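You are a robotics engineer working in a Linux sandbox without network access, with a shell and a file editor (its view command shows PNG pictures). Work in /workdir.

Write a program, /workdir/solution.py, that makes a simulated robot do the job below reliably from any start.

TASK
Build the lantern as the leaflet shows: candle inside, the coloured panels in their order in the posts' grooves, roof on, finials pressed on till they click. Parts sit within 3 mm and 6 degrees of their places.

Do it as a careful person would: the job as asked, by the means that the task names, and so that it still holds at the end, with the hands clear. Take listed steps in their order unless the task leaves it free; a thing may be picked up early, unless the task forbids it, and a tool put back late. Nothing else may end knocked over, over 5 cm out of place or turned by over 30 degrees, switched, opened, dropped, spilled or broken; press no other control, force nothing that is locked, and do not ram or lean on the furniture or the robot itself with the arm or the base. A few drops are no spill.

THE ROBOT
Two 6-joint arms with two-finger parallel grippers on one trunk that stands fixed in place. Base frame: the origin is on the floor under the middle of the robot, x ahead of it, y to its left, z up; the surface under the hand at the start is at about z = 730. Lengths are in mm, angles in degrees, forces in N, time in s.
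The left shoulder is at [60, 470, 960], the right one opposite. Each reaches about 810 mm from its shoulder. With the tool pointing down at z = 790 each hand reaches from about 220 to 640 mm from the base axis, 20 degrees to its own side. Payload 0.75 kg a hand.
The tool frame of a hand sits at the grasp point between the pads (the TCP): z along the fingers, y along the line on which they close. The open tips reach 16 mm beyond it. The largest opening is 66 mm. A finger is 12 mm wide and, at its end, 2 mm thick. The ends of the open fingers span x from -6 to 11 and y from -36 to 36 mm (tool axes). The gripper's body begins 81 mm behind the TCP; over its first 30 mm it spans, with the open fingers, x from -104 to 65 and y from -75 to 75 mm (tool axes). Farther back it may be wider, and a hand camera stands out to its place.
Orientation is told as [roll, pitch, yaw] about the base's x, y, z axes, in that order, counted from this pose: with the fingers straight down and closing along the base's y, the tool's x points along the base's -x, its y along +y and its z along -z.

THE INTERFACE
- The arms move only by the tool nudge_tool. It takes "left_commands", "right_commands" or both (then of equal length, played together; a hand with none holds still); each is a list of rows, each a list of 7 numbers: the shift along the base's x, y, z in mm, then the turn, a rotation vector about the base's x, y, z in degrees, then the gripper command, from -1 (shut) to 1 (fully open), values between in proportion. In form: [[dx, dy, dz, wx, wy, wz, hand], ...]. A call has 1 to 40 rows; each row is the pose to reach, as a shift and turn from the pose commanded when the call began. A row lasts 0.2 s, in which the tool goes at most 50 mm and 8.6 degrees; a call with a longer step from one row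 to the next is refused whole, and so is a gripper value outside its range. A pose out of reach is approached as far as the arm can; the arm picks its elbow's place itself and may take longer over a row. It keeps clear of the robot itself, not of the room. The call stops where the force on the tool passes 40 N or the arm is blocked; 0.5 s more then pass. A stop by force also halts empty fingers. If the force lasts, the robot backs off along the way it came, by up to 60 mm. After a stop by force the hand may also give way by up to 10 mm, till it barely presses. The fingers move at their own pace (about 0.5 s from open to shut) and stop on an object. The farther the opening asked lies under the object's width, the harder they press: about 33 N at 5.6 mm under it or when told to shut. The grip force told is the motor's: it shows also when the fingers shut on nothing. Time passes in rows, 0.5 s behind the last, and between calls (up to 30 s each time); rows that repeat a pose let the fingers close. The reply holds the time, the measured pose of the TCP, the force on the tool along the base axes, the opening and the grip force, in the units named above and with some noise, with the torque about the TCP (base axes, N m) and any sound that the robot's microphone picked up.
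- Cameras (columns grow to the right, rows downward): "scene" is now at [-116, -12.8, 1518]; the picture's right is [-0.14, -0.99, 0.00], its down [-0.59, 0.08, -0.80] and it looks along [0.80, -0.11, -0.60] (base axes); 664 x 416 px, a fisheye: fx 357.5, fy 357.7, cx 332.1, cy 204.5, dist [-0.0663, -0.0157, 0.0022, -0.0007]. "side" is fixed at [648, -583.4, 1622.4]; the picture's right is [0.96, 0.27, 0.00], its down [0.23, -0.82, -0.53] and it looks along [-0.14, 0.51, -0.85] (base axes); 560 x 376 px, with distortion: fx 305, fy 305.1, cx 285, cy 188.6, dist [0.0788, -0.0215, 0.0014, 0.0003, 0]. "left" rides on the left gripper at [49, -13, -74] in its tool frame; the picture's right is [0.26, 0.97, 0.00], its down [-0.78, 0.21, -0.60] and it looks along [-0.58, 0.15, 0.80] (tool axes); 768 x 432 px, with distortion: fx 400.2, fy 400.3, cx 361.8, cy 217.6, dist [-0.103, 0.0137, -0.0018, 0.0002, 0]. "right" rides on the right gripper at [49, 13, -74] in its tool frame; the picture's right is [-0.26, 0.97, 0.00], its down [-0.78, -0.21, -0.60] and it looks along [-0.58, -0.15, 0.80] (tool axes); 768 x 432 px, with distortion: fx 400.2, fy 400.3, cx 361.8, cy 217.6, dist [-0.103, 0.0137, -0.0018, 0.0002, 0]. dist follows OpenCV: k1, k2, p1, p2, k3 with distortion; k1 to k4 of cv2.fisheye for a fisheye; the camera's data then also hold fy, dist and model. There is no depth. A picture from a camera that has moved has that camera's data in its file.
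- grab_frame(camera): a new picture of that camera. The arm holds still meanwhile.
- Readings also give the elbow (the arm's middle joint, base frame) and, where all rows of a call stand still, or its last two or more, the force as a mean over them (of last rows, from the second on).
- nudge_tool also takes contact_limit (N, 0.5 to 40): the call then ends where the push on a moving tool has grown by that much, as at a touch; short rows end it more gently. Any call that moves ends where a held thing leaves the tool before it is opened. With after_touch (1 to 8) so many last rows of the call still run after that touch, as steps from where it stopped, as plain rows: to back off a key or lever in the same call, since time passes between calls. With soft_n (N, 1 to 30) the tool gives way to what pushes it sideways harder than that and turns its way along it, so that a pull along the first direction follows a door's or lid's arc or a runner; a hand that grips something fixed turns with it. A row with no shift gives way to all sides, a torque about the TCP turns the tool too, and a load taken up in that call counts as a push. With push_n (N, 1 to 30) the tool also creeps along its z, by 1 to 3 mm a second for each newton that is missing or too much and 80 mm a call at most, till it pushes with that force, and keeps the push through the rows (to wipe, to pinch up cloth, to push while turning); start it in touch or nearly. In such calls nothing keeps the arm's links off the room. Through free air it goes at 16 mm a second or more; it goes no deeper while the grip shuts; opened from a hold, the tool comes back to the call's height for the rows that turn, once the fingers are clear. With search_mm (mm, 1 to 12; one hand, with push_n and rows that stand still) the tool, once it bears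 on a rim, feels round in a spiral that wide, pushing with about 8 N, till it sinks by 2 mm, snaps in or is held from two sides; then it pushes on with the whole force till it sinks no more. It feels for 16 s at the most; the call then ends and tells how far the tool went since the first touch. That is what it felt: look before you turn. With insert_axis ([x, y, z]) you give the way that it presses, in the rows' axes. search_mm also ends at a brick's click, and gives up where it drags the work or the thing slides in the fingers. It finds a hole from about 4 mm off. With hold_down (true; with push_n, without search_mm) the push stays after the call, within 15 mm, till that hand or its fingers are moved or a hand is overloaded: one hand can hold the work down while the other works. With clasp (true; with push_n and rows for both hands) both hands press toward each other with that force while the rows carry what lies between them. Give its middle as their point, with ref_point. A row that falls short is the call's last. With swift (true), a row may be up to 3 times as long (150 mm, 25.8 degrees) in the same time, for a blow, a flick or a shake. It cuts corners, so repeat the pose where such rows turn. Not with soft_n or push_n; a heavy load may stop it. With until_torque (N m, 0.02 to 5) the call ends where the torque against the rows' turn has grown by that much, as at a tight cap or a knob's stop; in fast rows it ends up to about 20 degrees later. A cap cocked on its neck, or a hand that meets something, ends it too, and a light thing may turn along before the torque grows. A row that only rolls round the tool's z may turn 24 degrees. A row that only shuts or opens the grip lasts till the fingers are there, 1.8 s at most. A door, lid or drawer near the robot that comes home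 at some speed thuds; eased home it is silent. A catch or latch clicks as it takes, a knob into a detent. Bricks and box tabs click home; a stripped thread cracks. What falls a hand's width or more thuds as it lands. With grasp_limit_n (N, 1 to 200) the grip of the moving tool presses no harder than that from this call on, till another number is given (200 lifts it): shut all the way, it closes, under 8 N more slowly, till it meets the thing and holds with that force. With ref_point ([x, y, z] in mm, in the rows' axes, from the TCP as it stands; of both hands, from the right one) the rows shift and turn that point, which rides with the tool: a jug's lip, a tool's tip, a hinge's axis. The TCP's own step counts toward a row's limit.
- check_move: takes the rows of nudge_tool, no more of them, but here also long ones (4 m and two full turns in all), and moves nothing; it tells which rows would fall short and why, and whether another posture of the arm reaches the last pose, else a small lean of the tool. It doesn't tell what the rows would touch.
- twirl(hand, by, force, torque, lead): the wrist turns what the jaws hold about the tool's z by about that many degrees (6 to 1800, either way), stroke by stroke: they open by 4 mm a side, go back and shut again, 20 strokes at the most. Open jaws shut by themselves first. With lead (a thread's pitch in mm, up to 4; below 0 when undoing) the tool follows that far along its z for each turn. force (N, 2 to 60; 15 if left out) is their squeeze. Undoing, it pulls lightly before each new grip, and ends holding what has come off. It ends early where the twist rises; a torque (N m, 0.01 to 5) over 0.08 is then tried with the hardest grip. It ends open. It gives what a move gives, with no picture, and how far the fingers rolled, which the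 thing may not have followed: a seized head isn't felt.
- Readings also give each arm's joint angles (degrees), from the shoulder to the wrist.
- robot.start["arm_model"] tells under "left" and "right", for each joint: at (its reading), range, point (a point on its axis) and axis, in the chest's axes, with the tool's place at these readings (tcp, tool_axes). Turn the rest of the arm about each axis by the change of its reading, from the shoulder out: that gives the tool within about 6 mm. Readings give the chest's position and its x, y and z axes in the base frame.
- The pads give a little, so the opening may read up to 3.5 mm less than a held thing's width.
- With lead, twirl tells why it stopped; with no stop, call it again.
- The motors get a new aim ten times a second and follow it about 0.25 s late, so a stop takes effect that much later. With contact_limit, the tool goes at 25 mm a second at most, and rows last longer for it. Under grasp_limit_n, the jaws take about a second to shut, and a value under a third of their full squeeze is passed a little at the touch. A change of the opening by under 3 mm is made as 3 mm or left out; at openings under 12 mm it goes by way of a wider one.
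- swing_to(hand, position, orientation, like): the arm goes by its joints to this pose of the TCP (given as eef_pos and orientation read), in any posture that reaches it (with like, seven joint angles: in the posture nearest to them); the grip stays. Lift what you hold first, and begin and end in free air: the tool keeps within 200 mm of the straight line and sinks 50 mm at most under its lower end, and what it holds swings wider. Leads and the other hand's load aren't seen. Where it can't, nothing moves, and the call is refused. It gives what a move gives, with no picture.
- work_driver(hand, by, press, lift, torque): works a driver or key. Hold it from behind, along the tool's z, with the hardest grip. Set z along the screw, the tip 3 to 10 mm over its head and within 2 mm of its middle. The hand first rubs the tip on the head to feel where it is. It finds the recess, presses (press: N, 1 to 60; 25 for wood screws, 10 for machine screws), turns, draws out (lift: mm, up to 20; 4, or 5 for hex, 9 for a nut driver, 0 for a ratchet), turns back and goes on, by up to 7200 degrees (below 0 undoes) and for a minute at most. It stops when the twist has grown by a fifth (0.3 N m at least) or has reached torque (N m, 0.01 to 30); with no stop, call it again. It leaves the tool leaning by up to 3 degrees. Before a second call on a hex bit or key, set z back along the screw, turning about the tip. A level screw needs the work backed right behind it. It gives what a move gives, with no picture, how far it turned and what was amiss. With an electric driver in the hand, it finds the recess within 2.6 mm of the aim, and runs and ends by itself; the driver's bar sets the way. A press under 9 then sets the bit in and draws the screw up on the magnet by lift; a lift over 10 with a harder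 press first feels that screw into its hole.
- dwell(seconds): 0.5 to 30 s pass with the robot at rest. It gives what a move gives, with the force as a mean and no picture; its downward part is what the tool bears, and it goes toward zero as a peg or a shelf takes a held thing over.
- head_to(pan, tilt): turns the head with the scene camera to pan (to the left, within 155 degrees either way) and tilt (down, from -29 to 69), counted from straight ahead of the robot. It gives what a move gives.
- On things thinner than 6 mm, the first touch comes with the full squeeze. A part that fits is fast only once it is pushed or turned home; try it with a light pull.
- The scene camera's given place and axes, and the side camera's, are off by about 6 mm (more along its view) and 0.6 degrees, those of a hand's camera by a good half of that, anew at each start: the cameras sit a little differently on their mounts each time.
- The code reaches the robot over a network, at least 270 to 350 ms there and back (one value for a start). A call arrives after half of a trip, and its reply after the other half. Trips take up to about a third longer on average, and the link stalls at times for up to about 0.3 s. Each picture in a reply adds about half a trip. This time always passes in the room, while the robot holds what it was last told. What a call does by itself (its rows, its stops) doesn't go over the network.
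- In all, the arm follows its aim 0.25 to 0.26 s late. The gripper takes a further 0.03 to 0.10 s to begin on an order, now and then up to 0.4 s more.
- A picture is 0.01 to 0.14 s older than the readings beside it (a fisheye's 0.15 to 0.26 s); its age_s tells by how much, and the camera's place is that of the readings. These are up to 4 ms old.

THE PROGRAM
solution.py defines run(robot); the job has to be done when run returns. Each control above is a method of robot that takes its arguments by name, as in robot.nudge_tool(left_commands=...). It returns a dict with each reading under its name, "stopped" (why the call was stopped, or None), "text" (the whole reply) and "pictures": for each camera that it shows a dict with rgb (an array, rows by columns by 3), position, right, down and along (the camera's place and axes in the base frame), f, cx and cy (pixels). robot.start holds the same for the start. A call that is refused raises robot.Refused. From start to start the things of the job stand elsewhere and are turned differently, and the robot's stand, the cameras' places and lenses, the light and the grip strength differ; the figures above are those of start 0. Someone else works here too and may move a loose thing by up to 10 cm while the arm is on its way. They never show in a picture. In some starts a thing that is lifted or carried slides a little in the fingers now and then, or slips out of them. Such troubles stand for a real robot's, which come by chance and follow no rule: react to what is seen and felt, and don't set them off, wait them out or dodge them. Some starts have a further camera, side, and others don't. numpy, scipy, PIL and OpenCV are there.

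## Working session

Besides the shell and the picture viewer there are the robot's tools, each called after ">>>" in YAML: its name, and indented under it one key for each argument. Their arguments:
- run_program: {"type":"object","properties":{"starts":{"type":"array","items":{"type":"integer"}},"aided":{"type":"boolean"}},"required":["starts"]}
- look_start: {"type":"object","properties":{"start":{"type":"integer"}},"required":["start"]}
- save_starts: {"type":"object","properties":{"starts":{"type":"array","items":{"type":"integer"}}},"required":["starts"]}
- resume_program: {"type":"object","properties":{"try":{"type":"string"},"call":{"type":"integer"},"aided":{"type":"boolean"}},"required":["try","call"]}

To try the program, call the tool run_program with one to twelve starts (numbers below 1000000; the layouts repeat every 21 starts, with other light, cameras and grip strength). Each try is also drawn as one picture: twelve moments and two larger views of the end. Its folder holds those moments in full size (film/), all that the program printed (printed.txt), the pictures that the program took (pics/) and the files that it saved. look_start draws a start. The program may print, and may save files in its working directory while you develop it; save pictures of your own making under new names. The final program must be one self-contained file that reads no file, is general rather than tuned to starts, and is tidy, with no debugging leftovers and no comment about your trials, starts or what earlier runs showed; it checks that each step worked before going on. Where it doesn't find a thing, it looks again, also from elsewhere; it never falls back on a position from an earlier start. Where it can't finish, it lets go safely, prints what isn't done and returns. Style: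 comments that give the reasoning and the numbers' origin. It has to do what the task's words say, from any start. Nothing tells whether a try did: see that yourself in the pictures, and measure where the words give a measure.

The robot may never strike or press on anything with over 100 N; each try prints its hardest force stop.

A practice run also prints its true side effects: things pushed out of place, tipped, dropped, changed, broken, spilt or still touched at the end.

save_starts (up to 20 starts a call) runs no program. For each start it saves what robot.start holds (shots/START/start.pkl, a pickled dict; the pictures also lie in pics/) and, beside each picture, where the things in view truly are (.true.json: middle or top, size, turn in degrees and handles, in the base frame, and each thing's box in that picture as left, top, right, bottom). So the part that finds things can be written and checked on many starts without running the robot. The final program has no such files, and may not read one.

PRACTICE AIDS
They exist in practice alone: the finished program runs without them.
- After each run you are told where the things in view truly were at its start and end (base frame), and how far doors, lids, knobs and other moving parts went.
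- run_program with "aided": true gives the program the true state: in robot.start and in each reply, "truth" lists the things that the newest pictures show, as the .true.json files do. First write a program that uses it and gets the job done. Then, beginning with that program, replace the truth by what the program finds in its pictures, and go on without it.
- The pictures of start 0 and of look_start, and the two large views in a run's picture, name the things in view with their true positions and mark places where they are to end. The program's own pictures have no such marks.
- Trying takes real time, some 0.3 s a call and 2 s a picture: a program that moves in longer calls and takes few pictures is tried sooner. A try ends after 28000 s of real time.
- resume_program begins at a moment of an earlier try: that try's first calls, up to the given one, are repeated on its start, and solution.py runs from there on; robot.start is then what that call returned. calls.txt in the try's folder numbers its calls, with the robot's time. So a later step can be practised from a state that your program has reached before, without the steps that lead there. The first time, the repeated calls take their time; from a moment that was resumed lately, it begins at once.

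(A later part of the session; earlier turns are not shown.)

```bash
cd /workdir && ls && wc -l src/* && cat build.sh
```

```text
build.sh
dev.py
dev_vis.py
err.pkl
ex_lib.py
kin.py
left.pkl
lib.py
meas.py
old
pics
q.py
runs
shots
show.py
solution.py
src
start0
tl.py
v
x1.py
x2.py
x3.py
x4.py
x5.py
  154 src/p1_geometry.py
  216 src/p2_shapes.py
  174 src/p3_vision.py
  216 src/p4_belief.py
  176 src/p5_rig.py
  288 src/p6_skills.py
  202 src/p8_job.py
 1426 total
#!/bin/bash
# build.sh [main.py]: with a main file a development build, else the final one
cd /workdir; if [ -n "$1" ]; then cat src/p*.py dev.py $1 > solution.py; else cat src/p*.py > solution.py; fi
python3 -c "import solution" && (cat src/p*.py dev.py > lib.py)
```

```bash
cd /workdir && cat src/p1_geometry.py src/p2_shapes.py
```

```text
import functools
import itertools

import cv2
import numpy as np
from scipy.linalg import block_diag
from scipy.optimize import linear_sum_assignment
from scipy.spatial import ConvexHull
from scipy.spatial.transform import Rotation


class Trouble(Exception):
    """A step did not work; the text says what was noticed."""


class Missing(Trouble):
    def __init__(self, part):
        super().__init__(f"the {part.name} is not where it was")
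        self.part = part


# ---------------------------------------------------------------------------
# Poses: 4 x 4 matrices in mm. Six-vectors hold a shift and a rotation vector.
# ---------------------------------------------------------------------------

DEG = np.pi / 180
norm = np.linalg.norm


def pose(R=None, p=(0, 0, 0)):
    T = np.eye(4)
    T[:3, 3] = p
    if R is not None:
        T[:3, :3] = R
    return T


def shift(x=0, y=0, z=0):
    return pose(None, (x, y, z))


def turn(x=0, y=0, z=0):
    return pose(cv2.Rodrigues(np.array([x, y, z], float) * DEG)[0])


def inv(T):
    return pose(T[:3, :3].T, -T[:3, 3] @ T[:3, :3])


def apply(T, points):
    return np.asarray(points, float) @ T[:3, :3].T + T[:3, 3]


def rotvec(R):
    w = np.array([R[2, 1] - R[1, 2], R[0, 2] - R[2, 0], R[1, 0] - R[0, 1]]) / 2
    sin, cos = norm(w), (np.trace(R) - 1) / 2
    if cos < -0.9:
        return Rotation.from_matrix(R).as_rotvec(degrees=True)
    return w * np.arctan2(sin, cos) / max(sin, 1e-12) / DEG


def twist(x):
    T = turn(*x[3:6])
    T[:3, 3] = x[:3]
    return T


def untwist(T):
    return np.concatenate([T[:3, 3], rotvec(T[:3, :3])])


def moved(T, d):
    """T shifted along, and turned in place about, the robot's axes."""
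    return pose(turn(*d[3:6])[:3, :3] @ T[:3, :3], T[:3, 3] + d[:3])


def offset(A, B):
    """The d for which moved(A, d) is B."""
    return np.concatenate([B[:3, 3] - A[:3, 3], rotvec(B[:3, :3] @ A[:3, :3].T)])


def unit(v):
    return np.asarray(v, float) / (norm(v) + 1e-12)


def heading(v):
    return np.arctan2(v[1], v[0]) / DEG


def tilt(T):
    return np.arccos(np.clip(T[2, 2], -1, 1)) / DEG


DOWN = np.diag([-1.0, 1, -1, 1])


def hand_pose(p, yaw, lean=0):
    """Fingers down at p, turned by yaw, their tips leaning away from the hand's camera."""
    return shift(*p) @ turn(z=yaw) @ turn(y=-lean) @ DOWN


# ---------------------------------------------------------------------------
# Kinematics. The lengths and ranges are those of robot.start["arm_model"].
# ---------------------------------------------------------------------------

UPPER_ARM, FOREARM, HAND = np.array([59.55, 0, 300]), 300, 200
REACH = 596   # shoulder to wrist; 606 stretched, where small moves cost large joint turns
# Some degrees inside the joints' ranges, and off the straight wrist's singularity.
JOINT_LOW, JOINT_HIGH = np.array([-165, -95, 10, -130, 12, -165]), np.array([165, 66, 170, 130, 120, 165])


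def shoulder(sign):
    return np.array([60, 470 * sign, 960.0])


def wrist(T):
    return T[:3, 3] - HAND * T[:3, 2]


def forward(q, sign):
    """The tool's pose at joint angles q, and the joints' places and axes."""
    R, p, places, axes = np.eye(3), shoulder(sign), [], []
    links = (0, 0, 0), UPPER_ARM, (0, 0, FOREARM), (0, 0, 0), (0, 0, HAND), (0, 0, 0)
    for angle, rolls, link in zip(q, (1, 0, 0, 1, 0, 1), links):
        axis = np.array([0, 0, -sign] if rolls else [0, 1, 0], float)
        places.append(p)
        axes.append(R @ axis)
        R = R @ cv2.Rodrigues(axis * angle * DEG)[0]
        p = p + R @ link
    return pose(R, p), np.array(places), np.array(axes)


def jacobian(q, sign, point=None):
    """Shift of a point that rides with the tool, and the tool's turn, per degree of each joint."""
    T, places, axes = forward(q, sign)
    return np.vstack([np.cross(axes, (T[:3, 3] if point is None else point) - places).T * DEG, axes.T])


def inverse(T, sign):
    """Joint angles for a tool pose, elbow up; beyond reach, those of the stretched arm."""
    w = wrist(T) - shoulder(sign)
    upper, crank = norm(UPPER_ARM), np.arctan2(UPPER_ARM[0], UPPER_ARM[2])
    bend = np.arccos(np.clip((w @ w - upper ** 2 - FOREARM ** 2) / (2 * upper * FOREARM), -1, 1))
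    lift = np.arctan2(norm(w[:2]), w[2]) - np.arctan2(FOREARM * np.sin(bend), upper + FOREARM * np.cos(bend))
    M = (turn(z=heading(w)) @ turn(y=(lift + bend) / DEG))[:3, :3].T @ T[:3, :3]
    return np.array([-sign * heading(w), (lift - crank) / DEG, (bend + crank) / DEG,
                     -sign * heading(M[:, 2]), tilt(M), -sign * heading((-M[2, 0], M[2, 1]))])


def reachable(T, sign, spare=0):
    q = inverse(T, sign)
    return norm(wrist(T) - shoulder(sign)) < REACH - spare and np.all((JOINT_LOW < q) & (q < JOINT_HIGH))


# ---------------------------------------------------------------------------
# Shapes. Sizes come from fitting these models to close pictures of the parts.
# ---------------------------------------------------------------------------

PALE, WOOD, BRASS, WHITE, BLACK, RED, GREEN, BLUE = range(8)


def between(a, b, step):
    """Evenly spaced values or points from a to b, half a step off both ends."""
    a, b = np.asarray(a, float), np.asarray(b, float)
    n = max(1, round(norm(b - a) / step))
    return a + np.multiply.outer((np.arange(n) + 0.5) / n, b - a)


def circle(n):
    a = np.arange(n) * 2 * np.pi / n
    return np.c_[np.cos(a), np.sin(a), np.zeros(n)]


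def square(half, x=0, y=0):
    return [(x - half, y - half), (x + half, y - half), (x + half, y + half), (x - half, y + half)]


class Shape:
    """Edges to fit, convex solids that hide and collide, and coloured points on the skin."""

    def __init__(self, step=2.0):
        self.step = step
        self.edges, self.cones, self.bends, self.solids = [], [], [], []
        self.skin, self.paint, self.corners = np.zeros((0, 3)), np.zeros(0, int), np.zeros((0, 3))

    def line(self, a, b):
        points = between(a, b, self.step)
        self.edges.append((points, np.tile(unit(np.subtract(b, a)), (len(points), 1))))
        return self

    def loop(self, outline, z):
        for a, b in zip(outline, outline[1:] + outline[:1]):
            self.line((*a, z), (*b, z))
        return self

    def prism(self, outline, z0, z1):
        for corner in outline:
            self.line((*corner, z0), (*corner, z1))
        return self.loop(outline, z0).loop(outline, z1)

    def ring(self, r, z, x=0, y=0):
        for arc in np.split(circle(4 * max(3, round(1.5 * r / self.step))), 4):
            self.edges.append((r * arc + (x, y, z), np.cross((0, 0, 1), arc)))
        return self

    def solid(self, corners):
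        self.solids.append(np.unique(ConvexHull(corners).equations.round(5), axis=0))
        self.corners = np.vstack([self.corners, corners])
        return self

    def coat(self, points, paint):
        self.skin = np.vstack([self.skin, points])
        self.paint = np.r_[self.paint, np.full(len(points), paint)]
        return self

    def box(self, xs, ys, zs, paint):
        spans = xs, ys, zs
        for k in range(3):
            rows = [span if j == k else between(*span, 4 * self.step) for j, span in enumerate(spans)]
            self.coat(list(itertools.product(*rows)), paint)
        return self.solid(list(itertools.product(*spans)))

    def lathe(self, profile, paint, rings=()):
        """A body of revolution from (radius, height) pairs; those numbered in rings are sharp."""
        for (r0, z0), (r1, z1) in zip(profile, profile[1:]):
            for r, z in between((r0, z0), (r1, z1), 2.5 * self.step):
                self.coat(r * circle(max(4, round(2.5 * r / self.step))) + (0, 0, z), paint)
            if z1 != z0:
                self.cones.append((r0, z0, r1, z1))
                self.solid(np.vstack([r0 * circle(20) + (0, 0, z0), r1 * circle(20) + (0, 0, z1)]))
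        for k, (r, z) in enumerate(profile):
            if k in rings:
                self.ring(r, z)
            elif 0 < k < len(profile) - 1:
                self.bends.append((r, z, circle(max(12, round(6 * r / self.step))), np.diff(profile[k - 1:k + 2], axis=0)))
        return self

    def outline(self, eye):
        """Points on the edges and on the round bodies' contours as seen from eye,
        with their directions and the number of the edge that each belongs to."""
        edges = list(self.edges)
        for r0, z0, r1, z1 in self.cones:
            cos = (r0 + (r1 - r0) * (eye[2] - z0) / (z1 - z0)) / (norm(eye[:2]) + 1e-9)
            for side in (1, -1) if abs(cos) < 1 else ():
                a = heading(eye) * DEG + side * np.arccos(cos)
                ends = [np.array([r * np.cos(a), r * np.sin(a), z]) for r, z in ((r0, z0), (r1, z1))]
                points = between(*ends, self.step)
                edges.append((points, np.tile(unit(ends[1] - ends[0]), (len(points), 1))))
        for r, z, round_, slopes in self.bends:
            # The contour runs along a bend where one of its two sides faces the eye and the other doesn't.
            below, above = (dz * (round_ @ eye - r) - dr * (eye[2] - z) for dr, dz in slopes)
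            edges += [(r * arc + (0, 0, z), np.cross((0, 0, 1), arc)) for arc in np.array_split(round_[below * above < 0], 2)]
        points, directions = zip(*edges)
        return np.vstack(points), np.vstack(directions), np.repeat(np.arange(len(edges)), [len(p) for p in points])

    def hides(self, eye, points):
        """Whether the line from each point to the eye passes through a solid."""
        out, rays = np.zeros(len(points), bool), eye - points
        for planes in self.solids:
            if (planes[:, :3] @ eye + planes[:, 3]).max() < 0:
                continue   # the camera's own housing
            slope = rays @ planes[:, :3].T
            # The solids are shrunk a little, so that they don't hide their own edges.
            t = -(points @ planes[:, :3].T + planes[:, 3] + 0.15) / np.where(slope == 0, 1e-9, slope)
            out |= np.where(slope < 0, t, 0).max(1, initial=0) < np.where(slope >= 0, t, 1).min(1, initial=1)
        return out

    def distance(self, points, far=60):
        """How far the nearest of the points lies outside the solids (a lower bound, far at most)."""
        near = points[((points > self.corners.min(0) - far) & (points < self.corners.max(0) + far)).all(1)]
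        return min((near @ s[:, :3].T + s[:, 3]).max(1).min(initial=far) for s in self.solids)

    def cloud(self):
        return np.vstack([self.skin, self.corners[::2]] + [points[::3] for points, _ in self.edges])


BASE_TOP = 22         # the base's upper face above its underside
PITCH = 50            # sockets, pins and the roof's holes lie this far from the middle, both ways
TENON = 13            # a post's tenon; the post's frame sits at its shoulder
POST_TOP = 114.2      # the shoulder to the face that bears the roof
PIN_TOP = 133.6
PANEL_HALF, PANEL_TOP = 45, 113
ROOF_PLATE = 8


def base_shape():
    shape = Shape(3).prism(square(73.8), 0.9, 7.9).prism(square(66.85), 7.9, BASE_TOP).ring(14, BASE_TOP)
    shape.box((-73.8, 73.8), (-73.8, 73.8), (0.9, 7.9), WOOD).box((-66.85, 66.85), (-66.85, 66.85), (7.9, BASE_TOP), WOOD)
    shape.step = 2
    for x, y in square(PITCH):
        shape.loop(square(5.6, x, y), BASE_TOP)
    return shape


def holder_shape():
    shape = Shape(2).lathe([(11.7, 0), (13, 4), (13, 17.6)], BRASS, [0])
    return shape.lathe([(24, 17.6), (24, 30.7), (0, 30.7)], BRASS, [0, 1]).ring(21.3, 30.7)


def candle_shape():
    shape = Shape(2).lathe([(19, 0), (19, 18), (6, 18)], WHITE, [0, 1])
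    return shape.lathe([(2.4, 18), (4.5, 24.4), (0.7, 36)], BRASS)


def post_shape():
    """Its two grooves face +x and +y."""
    g, d = 3, 4
    shape = Shape(2.5).prism([(-9, -9), (9, -9), (9, -g), (d, -g), (d, g), (9, g), (9, 9),
                              (g, 9), (g, d), (-g, d), (-g, 9), (-9, 9)], 0, POST_TOP)
    for xs, ys in ((-9, d), (-9, d)), ((-9, 9), (-9, -g)), ((-9, -g), (-9, 9)), ((g, 9), (g, 9)):
        shape.box(xs, ys, (0, POST_TOP), WOOD)
    shape.step = 1.5
    shape.prism(square(4.9), -TENON, 0).box((-4.9, 4.9), (-4.9, 4.9), (-TENON, 0), WOOD)
    shape.step = 1
    return shape.lathe([(3, POST_TOP), (3, PIN_TOP - 4), (1.4, PIN_TOP)], BRASS, [0, 2])


def panel_shape(paint):
    """Its width runs along x."""
    w, frame = PANEL_HALF, 11
    shape = Shape(2.5).prism([(-w, -2), (w, -2), (w, 2), (-w, 2)], 0, PANEL_TOP)
    for xs, zs, colour in (((-w, frame - w), (0, PANEL_TOP), WOOD), ((w - frame, w), (0, PANEL_TOP), WOOD),
                           ((-w, w), (PANEL_TOP - frame, PANEL_TOP), WOOD), ((-w, w), (0, frame), WOOD),
                           ((frame - w, w - frame), (frame, PANEL_TOP - frame), paint)):
        shape.box(xs, (-2, 2), zs, colour)
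    for y in -2, 2:
        pane = [(frame - w, y, frame), (w - frame, y, frame), (w - frame, y, PANEL_TOP - frame), (frame - w, y, PANEL_TOP - frame)]
        for a, b in zip(pane, pane[1:] + pane[:1]):
            shape.line(a, b)
    return shape


def roof_shape():
    shape = Shape(3).prism(square(69), 0, ROOF_PLATE).box((-69, 69), (-69, 69), (0, ROOF_PLATE), WOOD)
    shape.lathe([(33.7, ROOF_PLATE), (36.7, 17), (27.5, 31), (18, 40), (7.2, 45), (7.2, 48)], BRASS, [0])
    shape.step = 1.5
    for x, y in square(PITCH):
        shape.ring(4, ROOF_PLATE, x, y).ring(4, 0, x, y)
    return shape.lathe([(11, 48), (11, 59.5), (0, 59.5)], BRASS, [0, 1])


def finial_shape():
    return Shape(1.3).lathe([(7.8, 0), (7.8, 10), (9, 16), (7, 20.3), (2.3, 25.4), (1, 31)], BRASS, [0])


def finger_edges(opening):
    """The edges of both fingers that their own camera sees, in the tool's frame."""
    shape = Shape(1.2)
    for s in 1, -1:
        y = s * (opening / 2 + 0.4)
        shape.line((7.5, y, 17), (-2.5, y, 17)).line((-2.5, y, 17), (-14.7, y + s * 3.25, -19))
        shape.line((7.5, y + s * 2.5, 17), (12.2, y + s * 11.3, -5))
    return shape


@functools.lru_cache(None)
def hand_shape(opening):
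    """Fingers, gripper and wrist in the tool's frame, traced from the other hand's pictures."""
    shape = Shape(3)
    # Each finger's wedge, knuckle and root, as cross-sections: x, y outward from the pad, z.
    pieces = ([((-3.5, 8.5), (-0.2, 3.8), 18), ((-30, 23), (5, 31), -50)],
              [((12, 21), (6, 36), -36), ((8, 31), (7, 42), -44), ((8, 31), (7, 42), -58)],
              [((-30, 24), (5, 42), -50), ((-24, 24), (5, 42), -81)])
    for s, sections in itertools.product((1, -1), pieces):
        corners = [(x, s * (opening / 2 + y), z) for xs, ys, z in sections for x in xs for y in ys]
        shape.solid(corners).coat(corners, BLACK)
    shape.box((-32, 32), (-75, 75), (-128, -81), BLACK).box((-42, 42), (-42, 42), (-225, -128), BLACK)
    return shape.box((-107, -32), (-24, 24), (-145, -92), BLACK).box((34, 66), (-26, 26), (-100, -62), BLACK)
```

```bash
cd /workdir && cat src/p3_vision.py src/p4_belief.py
```

```text
# ---------------------------------------------------------------------------
# Pictures
# ---------------------------------------------------------------------------

# Brightness and two colour differences; the latter are stressed because shading leaves them alone.
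CHANNELS = np.array([[1 / 3, 1 / 3, 1 / 3], [2, -2, 0], [0, 1.5, -1.5]], np.float32)
EDGE_NOISE = 0.3   # px: the error of a whole edge's place, however many points lie on it


class View:
    """One picture with its lens."""

    def __init__(self, picture):
        self.rgb = picture["rgb"]
        self.size = np.array(self.rgb.shape[1::-1])
        self.focal = np.array([picture["f"], picture.get("fy", picture["f"])])
        self.centre = np.array([picture["cx"], picture["cy"]])
        self.dist, self.fisheye = np.array(picture["dist"], float), picture["model"] == "fisheye"
        axes = np.stack([picture["right"], picture["down"], picture["along"]], 1)
        self.told = pose(Rotation.from_matrix(axes).as_matrix(), picture["position"])
        smooth = cv2.GaussianBlur(self.rgb.astype(np.float32), (0, 0), 0.6)
        # The lens blurs light, not grey values, so edges lie right only with the gamma undone.
        self.light = 255 * (smooth / 255) ** 2.2
        self.logs = np.log(smooth + 8) @ CHANNELS.T
        self.cover = []   # (shape, pose in the camera's frame) of all that may hide something
        self.ridges = {}

    def pixels(self, X):
        xy = X[..., :2] / np.maximum(X[..., 2:], 1e-3)
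        r2, k = (xy ** 2).sum(-1, keepdims=True), self.dist
        if self.fisheye:
            r = np.sqrt(r2) + 1e-9
            t = np.arctan(r)
            xy = xy / r * t * (1 + t ** 2 * (k[0] + t ** 2 * (k[1] + t ** 2 * (k[2] + t ** 2 * k[3]))))
        else:
            r2 = np.minimum(r2, 2.5)   # the polynomial means nothing far outside the picture
            p = k[[3, 2]]
            xy = xy * (1 + r2 * (k[0] + r2 * (k[1] + r2 * k[4])) + 2 * np.clip(xy, -2, 2) @ p[:, None]) + r2 * p
        return xy * self.focal + self.centre

    def shows(self, shape, T, points):
        """Which points of a shape at T are inside the picture and not hidden."""
        X = apply(T, points)
        uv = self.pixels(X)
        ok = (X[:, 2] > 15) & (uv > 3).all(1) & (uv < self.size - 4).all(1)
        for other, where in [(shape, T)] + self.cover:
            ok[ok] = ~other.hides(inv(where)[:3, 3], apply(inv(where), X[ok]))
        return ok

    def edges(self, shape, T):
        points, directions, number = shape.outline(inv(T)[:3, 3])
        ok = self.shows(shape, T, points)
        return points[ok], directions[ok], number[ok]

    def project(self, T, points, directions):
        """Edge points' pixels, the edges' normals there, and the pixels' change with a twist of T."""
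        X = apply(T, points)
        uv = self.pixels(X)
        G = np.stack([self.pixels(X + 0.01 * T[:3, k]) - uv for k in range(3)], -1) * 100
        along = np.einsum("nij,nj->ni", G, directions)
        normals = along[:, ::-1] * (-1, 1) / (norm(along, axis=1, keepdims=True) + 1e-9)
        return uv, normals, np.concatenate([G, np.cross(points[:, None], G) * DEG], -1)

    def nearest_edges(self, uv, normals, reach):
        """How far along its normal each point has an edge of the picture, and how clear that is (0 to 1)."""
        d = np.arange(-reach - 2, reach + 2.01, 0.5)
        profile = 0
        for along in range(-2, 3):
            at = (uv + along * normals[:, ::-1] * (1, -1))[:, None] + d[:, None] * normals[:, None]
            profile += cv2.remap(self.light, at.astype(np.float32), None, cv2.INTER_LINEAR,
                                 borderMode=cv2.BORDER_REPLICATE) / 5
        level = 2.2 * profile.mean(1, keepdims=True) + 6
        d, g = d[2:-2], norm((profile[:, 4:] - profile[:, :-4]) / level @ CHANNELS.T, axis=2)
        peak = np.zeros(g.shape, bool)
        peak[:, 1:-1] = (g[:, 1:-1] >= g[:, :-2]) & (g[:, 1:-1] > g[:, 2:])
        i = np.arange(len(g))
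        k = np.argmax(peak * np.minimum(g, 0.5) * np.exp(-(d / reach) ** 2), 1).clip(1, len(d) - 2)
        a, b, c = g[i, k - 1], g[i, k], g[i, k + 1]
        clear = peak[i, k] * np.clip((b - 0.04) / 0.12, 0, 1)
        return np.where(clear > 0, d[k] + 0.25 * (a - c) / np.minimum(a - 2 * b + c, -1e-6), 0), clear

    def ridge_maps(self, blur):
        """Edge strength (0 to 1) for eight directions, widened by blur pixels."""
        if blur not in self.ridges:
            if blur:
                maps = [cv2.GaussianBlur(cv2.dilate(m, np.ones((blur + 1, blur + 1))), (0, 0), blur / 2)
                        for m in self.ridge_maps(0)]
            else:
                gx, gy = (cv2.Sobel(cv2.GaussianBlur(self.logs, (0, 0), 0.8), cv2.CV_32F, *o) / 4 for o in ((1, 0), (0, 1)))
                across = [norm(gx * np.float32(np.cos(a)) + gy * np.float32(np.sin(a)), axis=2) for a in np.arange(8) * np.pi / 8]
                maps = [np.maximum(across[k] - across[k - 4], 0) for k in range(8)]
                maps = [m / (m + 0.1) for m in maps]
            self.ridges[blur] = np.array(maps)
        return self.ridges[blur]

    def sample(self, maps, layers, uv):
        u, v = (np.clip(np.rint(uv[..., k]).astype(int), 0, self.size[k] - 1) for k in (0, 1))
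        return maps[layers, v, u]


def thinned(count, most):
    return np.linspace(0, count - 1, min(count, most)).astype(int)


def guesses(view, shape, T, spread):
    """A few poses near T (covariance spread) at which the outline lies on edges of the picture.

    Thousands are drawn, and the best bred on ever sharper edge maps."""
    points, directions, _ = view.edges(shape, T)
    some = thinned(len(points), 160)
    uv, normals, G = view.project(T, points[some], directions[some])
    layers = np.rint(np.arctan2(normals[:, 1], normals[:, 0]) * 8 / np.pi).astype(int) % 8
    root = np.linalg.cholesky(spread)
    _, sway, axes = np.linalg.svd(G.reshape(-1, 6) @ root / np.sqrt(len(uv)), full_matrices=False)
    if sway[0] < 0.7:
        return [T]
    root, dice = root @ axes.T, np.random.default_rng(0)
    moves = (G @ root).reshape(-1, 6).T.astype(np.float32)
    z = 1.4 * dice.standard_normal((int(np.clip(60 * np.prod(1 + sway / 2), 1000, 16000)), 6))
    for blur in (8, 4, 2, 0)[0 if sway[0] > 15 else 1 if sway[0] > 4 else 2:]:
        at = uv + (z.astype(np.float32) @ moves).reshape(len(z), -1, 2)
        score = view.sample(view.ridge_maps(blur), layers, at).mean(1) - 0.002 * (z ** 2).sum(1)
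        best, z = [], z[np.argsort(-score)[:1500]]
        while len(z) and len(best) < (40 if blur else 3):
            best.append(z[0])
            z = z[norm((z - z[0]) * sway, axis=1) > 1.5 + blur / 2]
        z = np.repeat(best, 100, 0) + dice.standard_normal((100 * len(best), 6)) * np.minimum(0.5 * blur / sway, 0.7)
    return [T @ twist(root @ z) for z in best]


def mixup(uv, normals):
    """How far an edge may seem off because a parallel one runs within 3.5 px of it."""
    across, along = (n @ uv.T - (n * uv).sum(1, keepdims=True) for n in (normals, normals[:, ::-1] * (1, -1)))
    beside = (np.abs(across) < 3.5) & (np.abs(along) < 5) & (np.abs(normals @ normals.T) > 0.97)
    return np.abs(across * beside).max(1) / 2


def fit(view, shape, T, expected, spread):
    """Pull the outline at T onto the picture's edges, against the spring of the expected pose.

    Returns the pose, the information that the edges give on it, and the share of them found."""
    spring = block_diag(np.linalg.inv(spread), EDGE_NOISE ** -2)
    for reach in 4, 3, 2, 1.5:
        points, directions, number = view.edges(shape, T)
        if len(points) < 10:
            return T, 0 * spread, 0.0
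        uv, normals, G = view.project(T, points, directions)
        gap, clear = view.nearest_edges(uv, normals, reach)
        # A seventh unknown lets the whole outline swell, as bright things do. Without it, a small
        # part's size in the picture would seem to tell its distance far better than it does.
        outward = uv - uv.mean(0)
        J = np.c_[np.einsum("ni,nij->nj", normals, G), (normals * outward).sum(1) / (norm(outward, axis=1) + 1)]
        # The points of one edge err together, so an edge counts as three at most.
        weight = clear / np.maximum(np.bincount(number)[number] / 3, 2) / (EDGE_NOISE ** 2 + mixup(uv, normals) ** 2)
        stretch, x = np.r_[untwist(inv(expected) @ T), 0], np.zeros(7)
        for width in reach, reach / 2, 0.8, 0.8:
            w = weight / (1 + ((gap - J @ x) / width) ** 2) ** 2
            H = J.T @ (J * w[:, None])
            x = np.linalg.solve(H + spring, J.T @ (w * gap) - spring @ stretch)
        T = T @ twist(x)
    information = H[:6, :6] - np.outer(H[:6, 6], H[:6, 6]) / (H + spring)[6, 6]
    return T, information, float(np.mean(np.minimum(2 * clear, 1) * (np.abs(gap - J @ x) < 0.9)))


def match(view, shape, expected, spread):
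    """The best fit near the expected pose, and its distance from it in standard deviations."""
    fits = []
    for guess in guesses(view, shape, expected, spread):
        T, information, found = fit(view, shape, guess, expected, spread)
        x = untwist(inv(expected) @ T)
        fits.append((T, information, found, np.sqrt(x @ np.linalg.solve(spread, x))))
    return max(fits, key=lambda f: f[2] - 0.003 * f[3] ** 2)


# ---------------------------------------------------------------------------
# What is believed about arms, cameras and parts: one Kalman filter over all
# their errors, so that every picture of a part also calibrates the arm.
# ---------------------------------------------------------------------------

class Belief:
    def __init__(self):
        self.x, self.P = np.zeros(0), np.zeros((0, 0))

    def add(self, sigmas):
        """New unknowns with these standard deviations; returns their numbers."""
        slots = len(self.x) + np.arange(len(sigmas))
        self.x, self.P = np.pad(self.x, (0, len(slots))), np.pad(self.P, (0, len(slots)))
        self.fade(slots, 0, sigmas)
        return slots

    def fade(self, slots, keep, sigmas):
        """Keep a share of what is known about the slots, and add fresh doubt."""
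        self.x[slots] *= keep
        self.P[slots] *= keep
        self.P[:, slots] *= keep
        self.P[slots, slots] += np.square(sigmas)

    def relative(self, a, b):
        """The pose of frame b in frame a, its Jacobian over the unknowns, and its covariance."""
        T, J = inv(a.world()) @ b.world(), np.zeros((6, len(self.x)))
        for i in set(a.chain()) | set(b.chain()):
            self.x[i] += 1e-3
            J[:, i] = untwist(inv(T) @ inv(a.world()) @ b.world()) * 1e3
            self.x[i] -= 1e-3
        return T, J, J @ self.P @ J.T + 1e-6 * np.eye(6)

    def update(self, J, spread, correction, information):
        """Take in a fit that moved a relative pose by correction."""
        PJ = self.P @ J.T
        self.x += PJ @ np.linalg.solve(spread, correction)
        self.P -= PJ @ np.linalg.solve(np.eye(6) + information @ spread, information) @ PJ.T
        self.P = (self.P + self.P.T) / 2


class Frame:
    """A pose on a parent frame (None: the robot's base frame), with an unknown error."""

    def __init__(self, belief, parent=None, nominal=None, sigmas=(0,) * 6):
        self.belief, self.parent = belief, parent
        self.nominal = np.eye(4) if nominal is None else nominal
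        self.slots = belief.add(sigmas)

    def local(self):
        return self.nominal @ twist(self.belief.x[self.slots])

    def world(self):
        return self.parent.world() @ self.local() if self.parent else self.local()

    def chain(self):
        return [*self.slots, *(self.parent.chain() if self.parent else ())]

    def put(self, parent, local, sigmas, about=np.eye(4)):
        """Start afresh from this pose on this parent."""
        self.parent, self.nominal = parent, local
        self.belief.fade(self.slots, 0, np.zeros(6))
        self.doubt(sigmas, about)

    def doubt(self, sigmas, about=np.eye(4)):
        """Allow for shifts along and turns about the axes of a pose in this frame."""
        R = about[:3, :3]
        A = np.block([[R, np.cross(about[:3, 3], R.T).T * DEG], [0 * R, R]]) * sigmas
        self.belief.P[np.ix_(self.slots, self.slots)] += A @ A.T


class Part(Frame):
    def __init__(self, belief, name, kind, shape):
        super().__init__(belief)
        self.name, self.kind, self.shape = name, kind, shape
        self.known = False   # whether its place is

    def at(self, x=0, y=0, z=0):
        return apply(self.world(), (x, y, z))


# ---------------------------------------------------------------------------
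# The arms
# ---------------------------------------------------------------------------

# Half the dead band that friction gives each joint, from slow sweeps to and fro.
# Taken a fifth too small, since too much makes corrections overshoot.
PLAY = np.array([0.14, 0.95, 0.2, 0.04, 0.1, 0.12])
# How the true pose differs from the one read: the joints' zeros, their flex under the
# hand's weight, a fixed rest, and a rest that wanders as the arm moves.
ZEROS, FLEX = (1.5, 1.5, 1.5, 4, 2, 3), (0, 0.3, 0.3, 0.5, 0.5, 0)
FIXED, WANDER = (3, 3, 3, 0.7, 0.7, 0.7), np.array([0.7, 0.7, 0.7, 0.2, 0.2, 0.2])
MOUNT = 3, 3, 3.5, 0.35, 0.35, 0.35   # a hand camera on its gripper, as the task gives it
OPEN = 66


class Arm(Frame):
    def __init__(self, rig, side):
        super().__init__(rig.belief, sigmas=(*ZEROS, *FLEX, *FIXED, *WANDER))
        self.rig, self.side, self.sign = rig, side, 1 if side == "left" else -1
        self.q = None
        self.refresh()
        self.aim = self.q.copy()    # the joint angles last commanded
        self.lag = np.zeros(6)      # where each joint stands in its dead band
        self.sag = np.zeros(6)      # how far, beyond that, it hangs off its command in free air
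        self.grip = 1.0
        self.camera = Frame(rig.belief, self, inv(self.read) @ View(rig.reply["pictures"][side]).told, MOUNT)
        self.mounted = False        # whether the camera's place has been measured against the fingers

    def refresh(self, read=None):
        reply, before = self.rig.reply, self.q
        R = Rotation.from_euler("xyz", reply[self.side + "_orientation"], degrees=True).as_matrix()
        self.read = pose(R, reply[self.side + "_eef_pos"]) @ DOWN if read is None else read
        self.opening, self.force = reply[self.side + "_opening"], np.array(reply[self.side + "_contact_force"])
        self.q = inverse(self.read, self.sign)
        self.levers = jacobian(self.q, self.sign)[2] / 10
        if before is not None:
            keep = np.exp(-norm(self.q - before) / 30)
            self.belief.fade(self.slots[18:], keep, WANDER * np.sqrt(1 - keep ** 2))

    def truly(self, q, levers):
        x = self.belief.x[self.slots]
        return moved(forward(q + x[:6] + x[6:12] * levers, self.sign)[0], x[12:18] + x[18:])

    def local(self):
        return self.truly(self.q, self.levers)

    def to_read(self, goal):
        """The pose that will be read when the tool truly is at goal."""
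        T = goal
        for _ in range(4):
            q = inverse(T, self.sign)
            T = forward(q, self.sign)[0] @ inv(self.truly(q, jacobian(q, self.sign)[2] / 10)) @ goal
        return T

    def command(self):
        return forward(self.aim, self.sign)[0]

    def send(self, aims):
        """Command these poses in turn, in rows that keep under the limits of 50 mm and 8.6 degrees."""
        poses = [self.command()]
        for T in aims:
            last = poses[-1]
            d = offset(last, T)
            n = int(max(norm(d[:3]) / 45, norm(d[3:]) / 8)) + 1
            poses += [moved(last, d * (k + 1) / n) for k in range(n)]
        for k in range(0, len(poses) - 1, 40):
            rows = [[*map(float, offset(poses[k], T)), self.grip] for T in poses[k + 1:k + 41]]
            self.rig.call("nudge_tool", **{self.side + "_commands": rows})
            self.aim = inverse(poses[k + len(rows)], self.sign)
            if self.rig.reply["stopped"]:
                self.aim, self.lag = self.q.copy(), np.zeros(6)
                return False
        return True

    def drive(self, path, touching=False):
        """Go through these joint angles, one a row, each joint's command leading by its dead band.

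        While the hand touches something, the sag last seen in free air is used."""
        if not touching:
            self.sag = self.aim - self.q - self.lag
        lag, aims = self.lag, []
        for k, (a, b) in enumerate(zip([self.q] + path, path)):
            lag = np.clip(lag + (b - a) / 0.1 * PLAY, -PLAY, PLAY)
            aims += [a + self.sag + lag] * (k == 0) + [b + self.sag + lag]
        if not self.send([forward(q, self.sign)[0] for q in aims]):
            raise Trouble(f"the {self.side} arm was stopped ({self.rig.reply['stopped']})")
        self.lag = lag

    def follow(self, goal, speed=10, touching=False):
        """Go straight to this true pose, speed mm a row."""
        self.drive([inverse(T, self.sign) for T in tween(self.read, self.to_read(goal), speed)], touching)

    def step(self, d):
        """Shift and turn the command by d, and keep track of the dead bands."""
        q, aim = self.q, self.aim
        if self.send(tween(self.command(), moved(self.command(), d), 5)):
            went = self.q - q
            lag = np.clip(self.lag + self.aim - aim - went, -PLAY, PLAY)
            self.lag = np.where(np.abs(went) > 0.25, np.sign(went) * PLAY, lag)

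    def correct(self, error, point=None, slack=0.6):
        """One step that moves a point riding with the tool by error, a few mm or degrees.

        Turns come in jumps of half a degree, so the tool is only turned when it is off by slack."""
        J, at_point = jacobian(self.q, self.sign), jacobian(self.q, self.sign, point)
        for axes in 3, 6:
            d = np.zeros(6)
            for _ in range(150):
                push = self.lag + np.linalg.solve(J, d)
                rest = error - at_point @ (push - np.clip(push, -PLAY, PLAY))
                d[:axes] += 0.5 * rest[:axes]
            if norm(rest[3:]) < slack and norm(rest[:3]) < 0.3:
                break
        self.step(d)

    def settle(self, goal, within=1.0, slack=0.8, tip=np.eye(4), tries=5):
        """Correct by the readings till the frame tip of the tool is at goal."""
        for _ in range(tries):
            error = offset(self.world() @ tip, goal)
            if norm(error[:3]) < within and norm(error[3:]) < slack:
                return True
            self.correct(error, (self.read @ tip)[:3, 3], slack)
        return False

    def open(self, width):
        self.grip = float(np.clip(2 * width / OPEN - 1, -1, 1))
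        self.send([self.command()] * 2)


def tween(A, B, speed):
    """Poses on the straight way after A up to B, about speed mm apart."""
    d = offset(A, B)
    n = int(max(norm(d[:3]), 4 * norm(d[3:])) / speed) + 1
    return [moved(A, d * (k + 1) / n) for k in range(n)]
```

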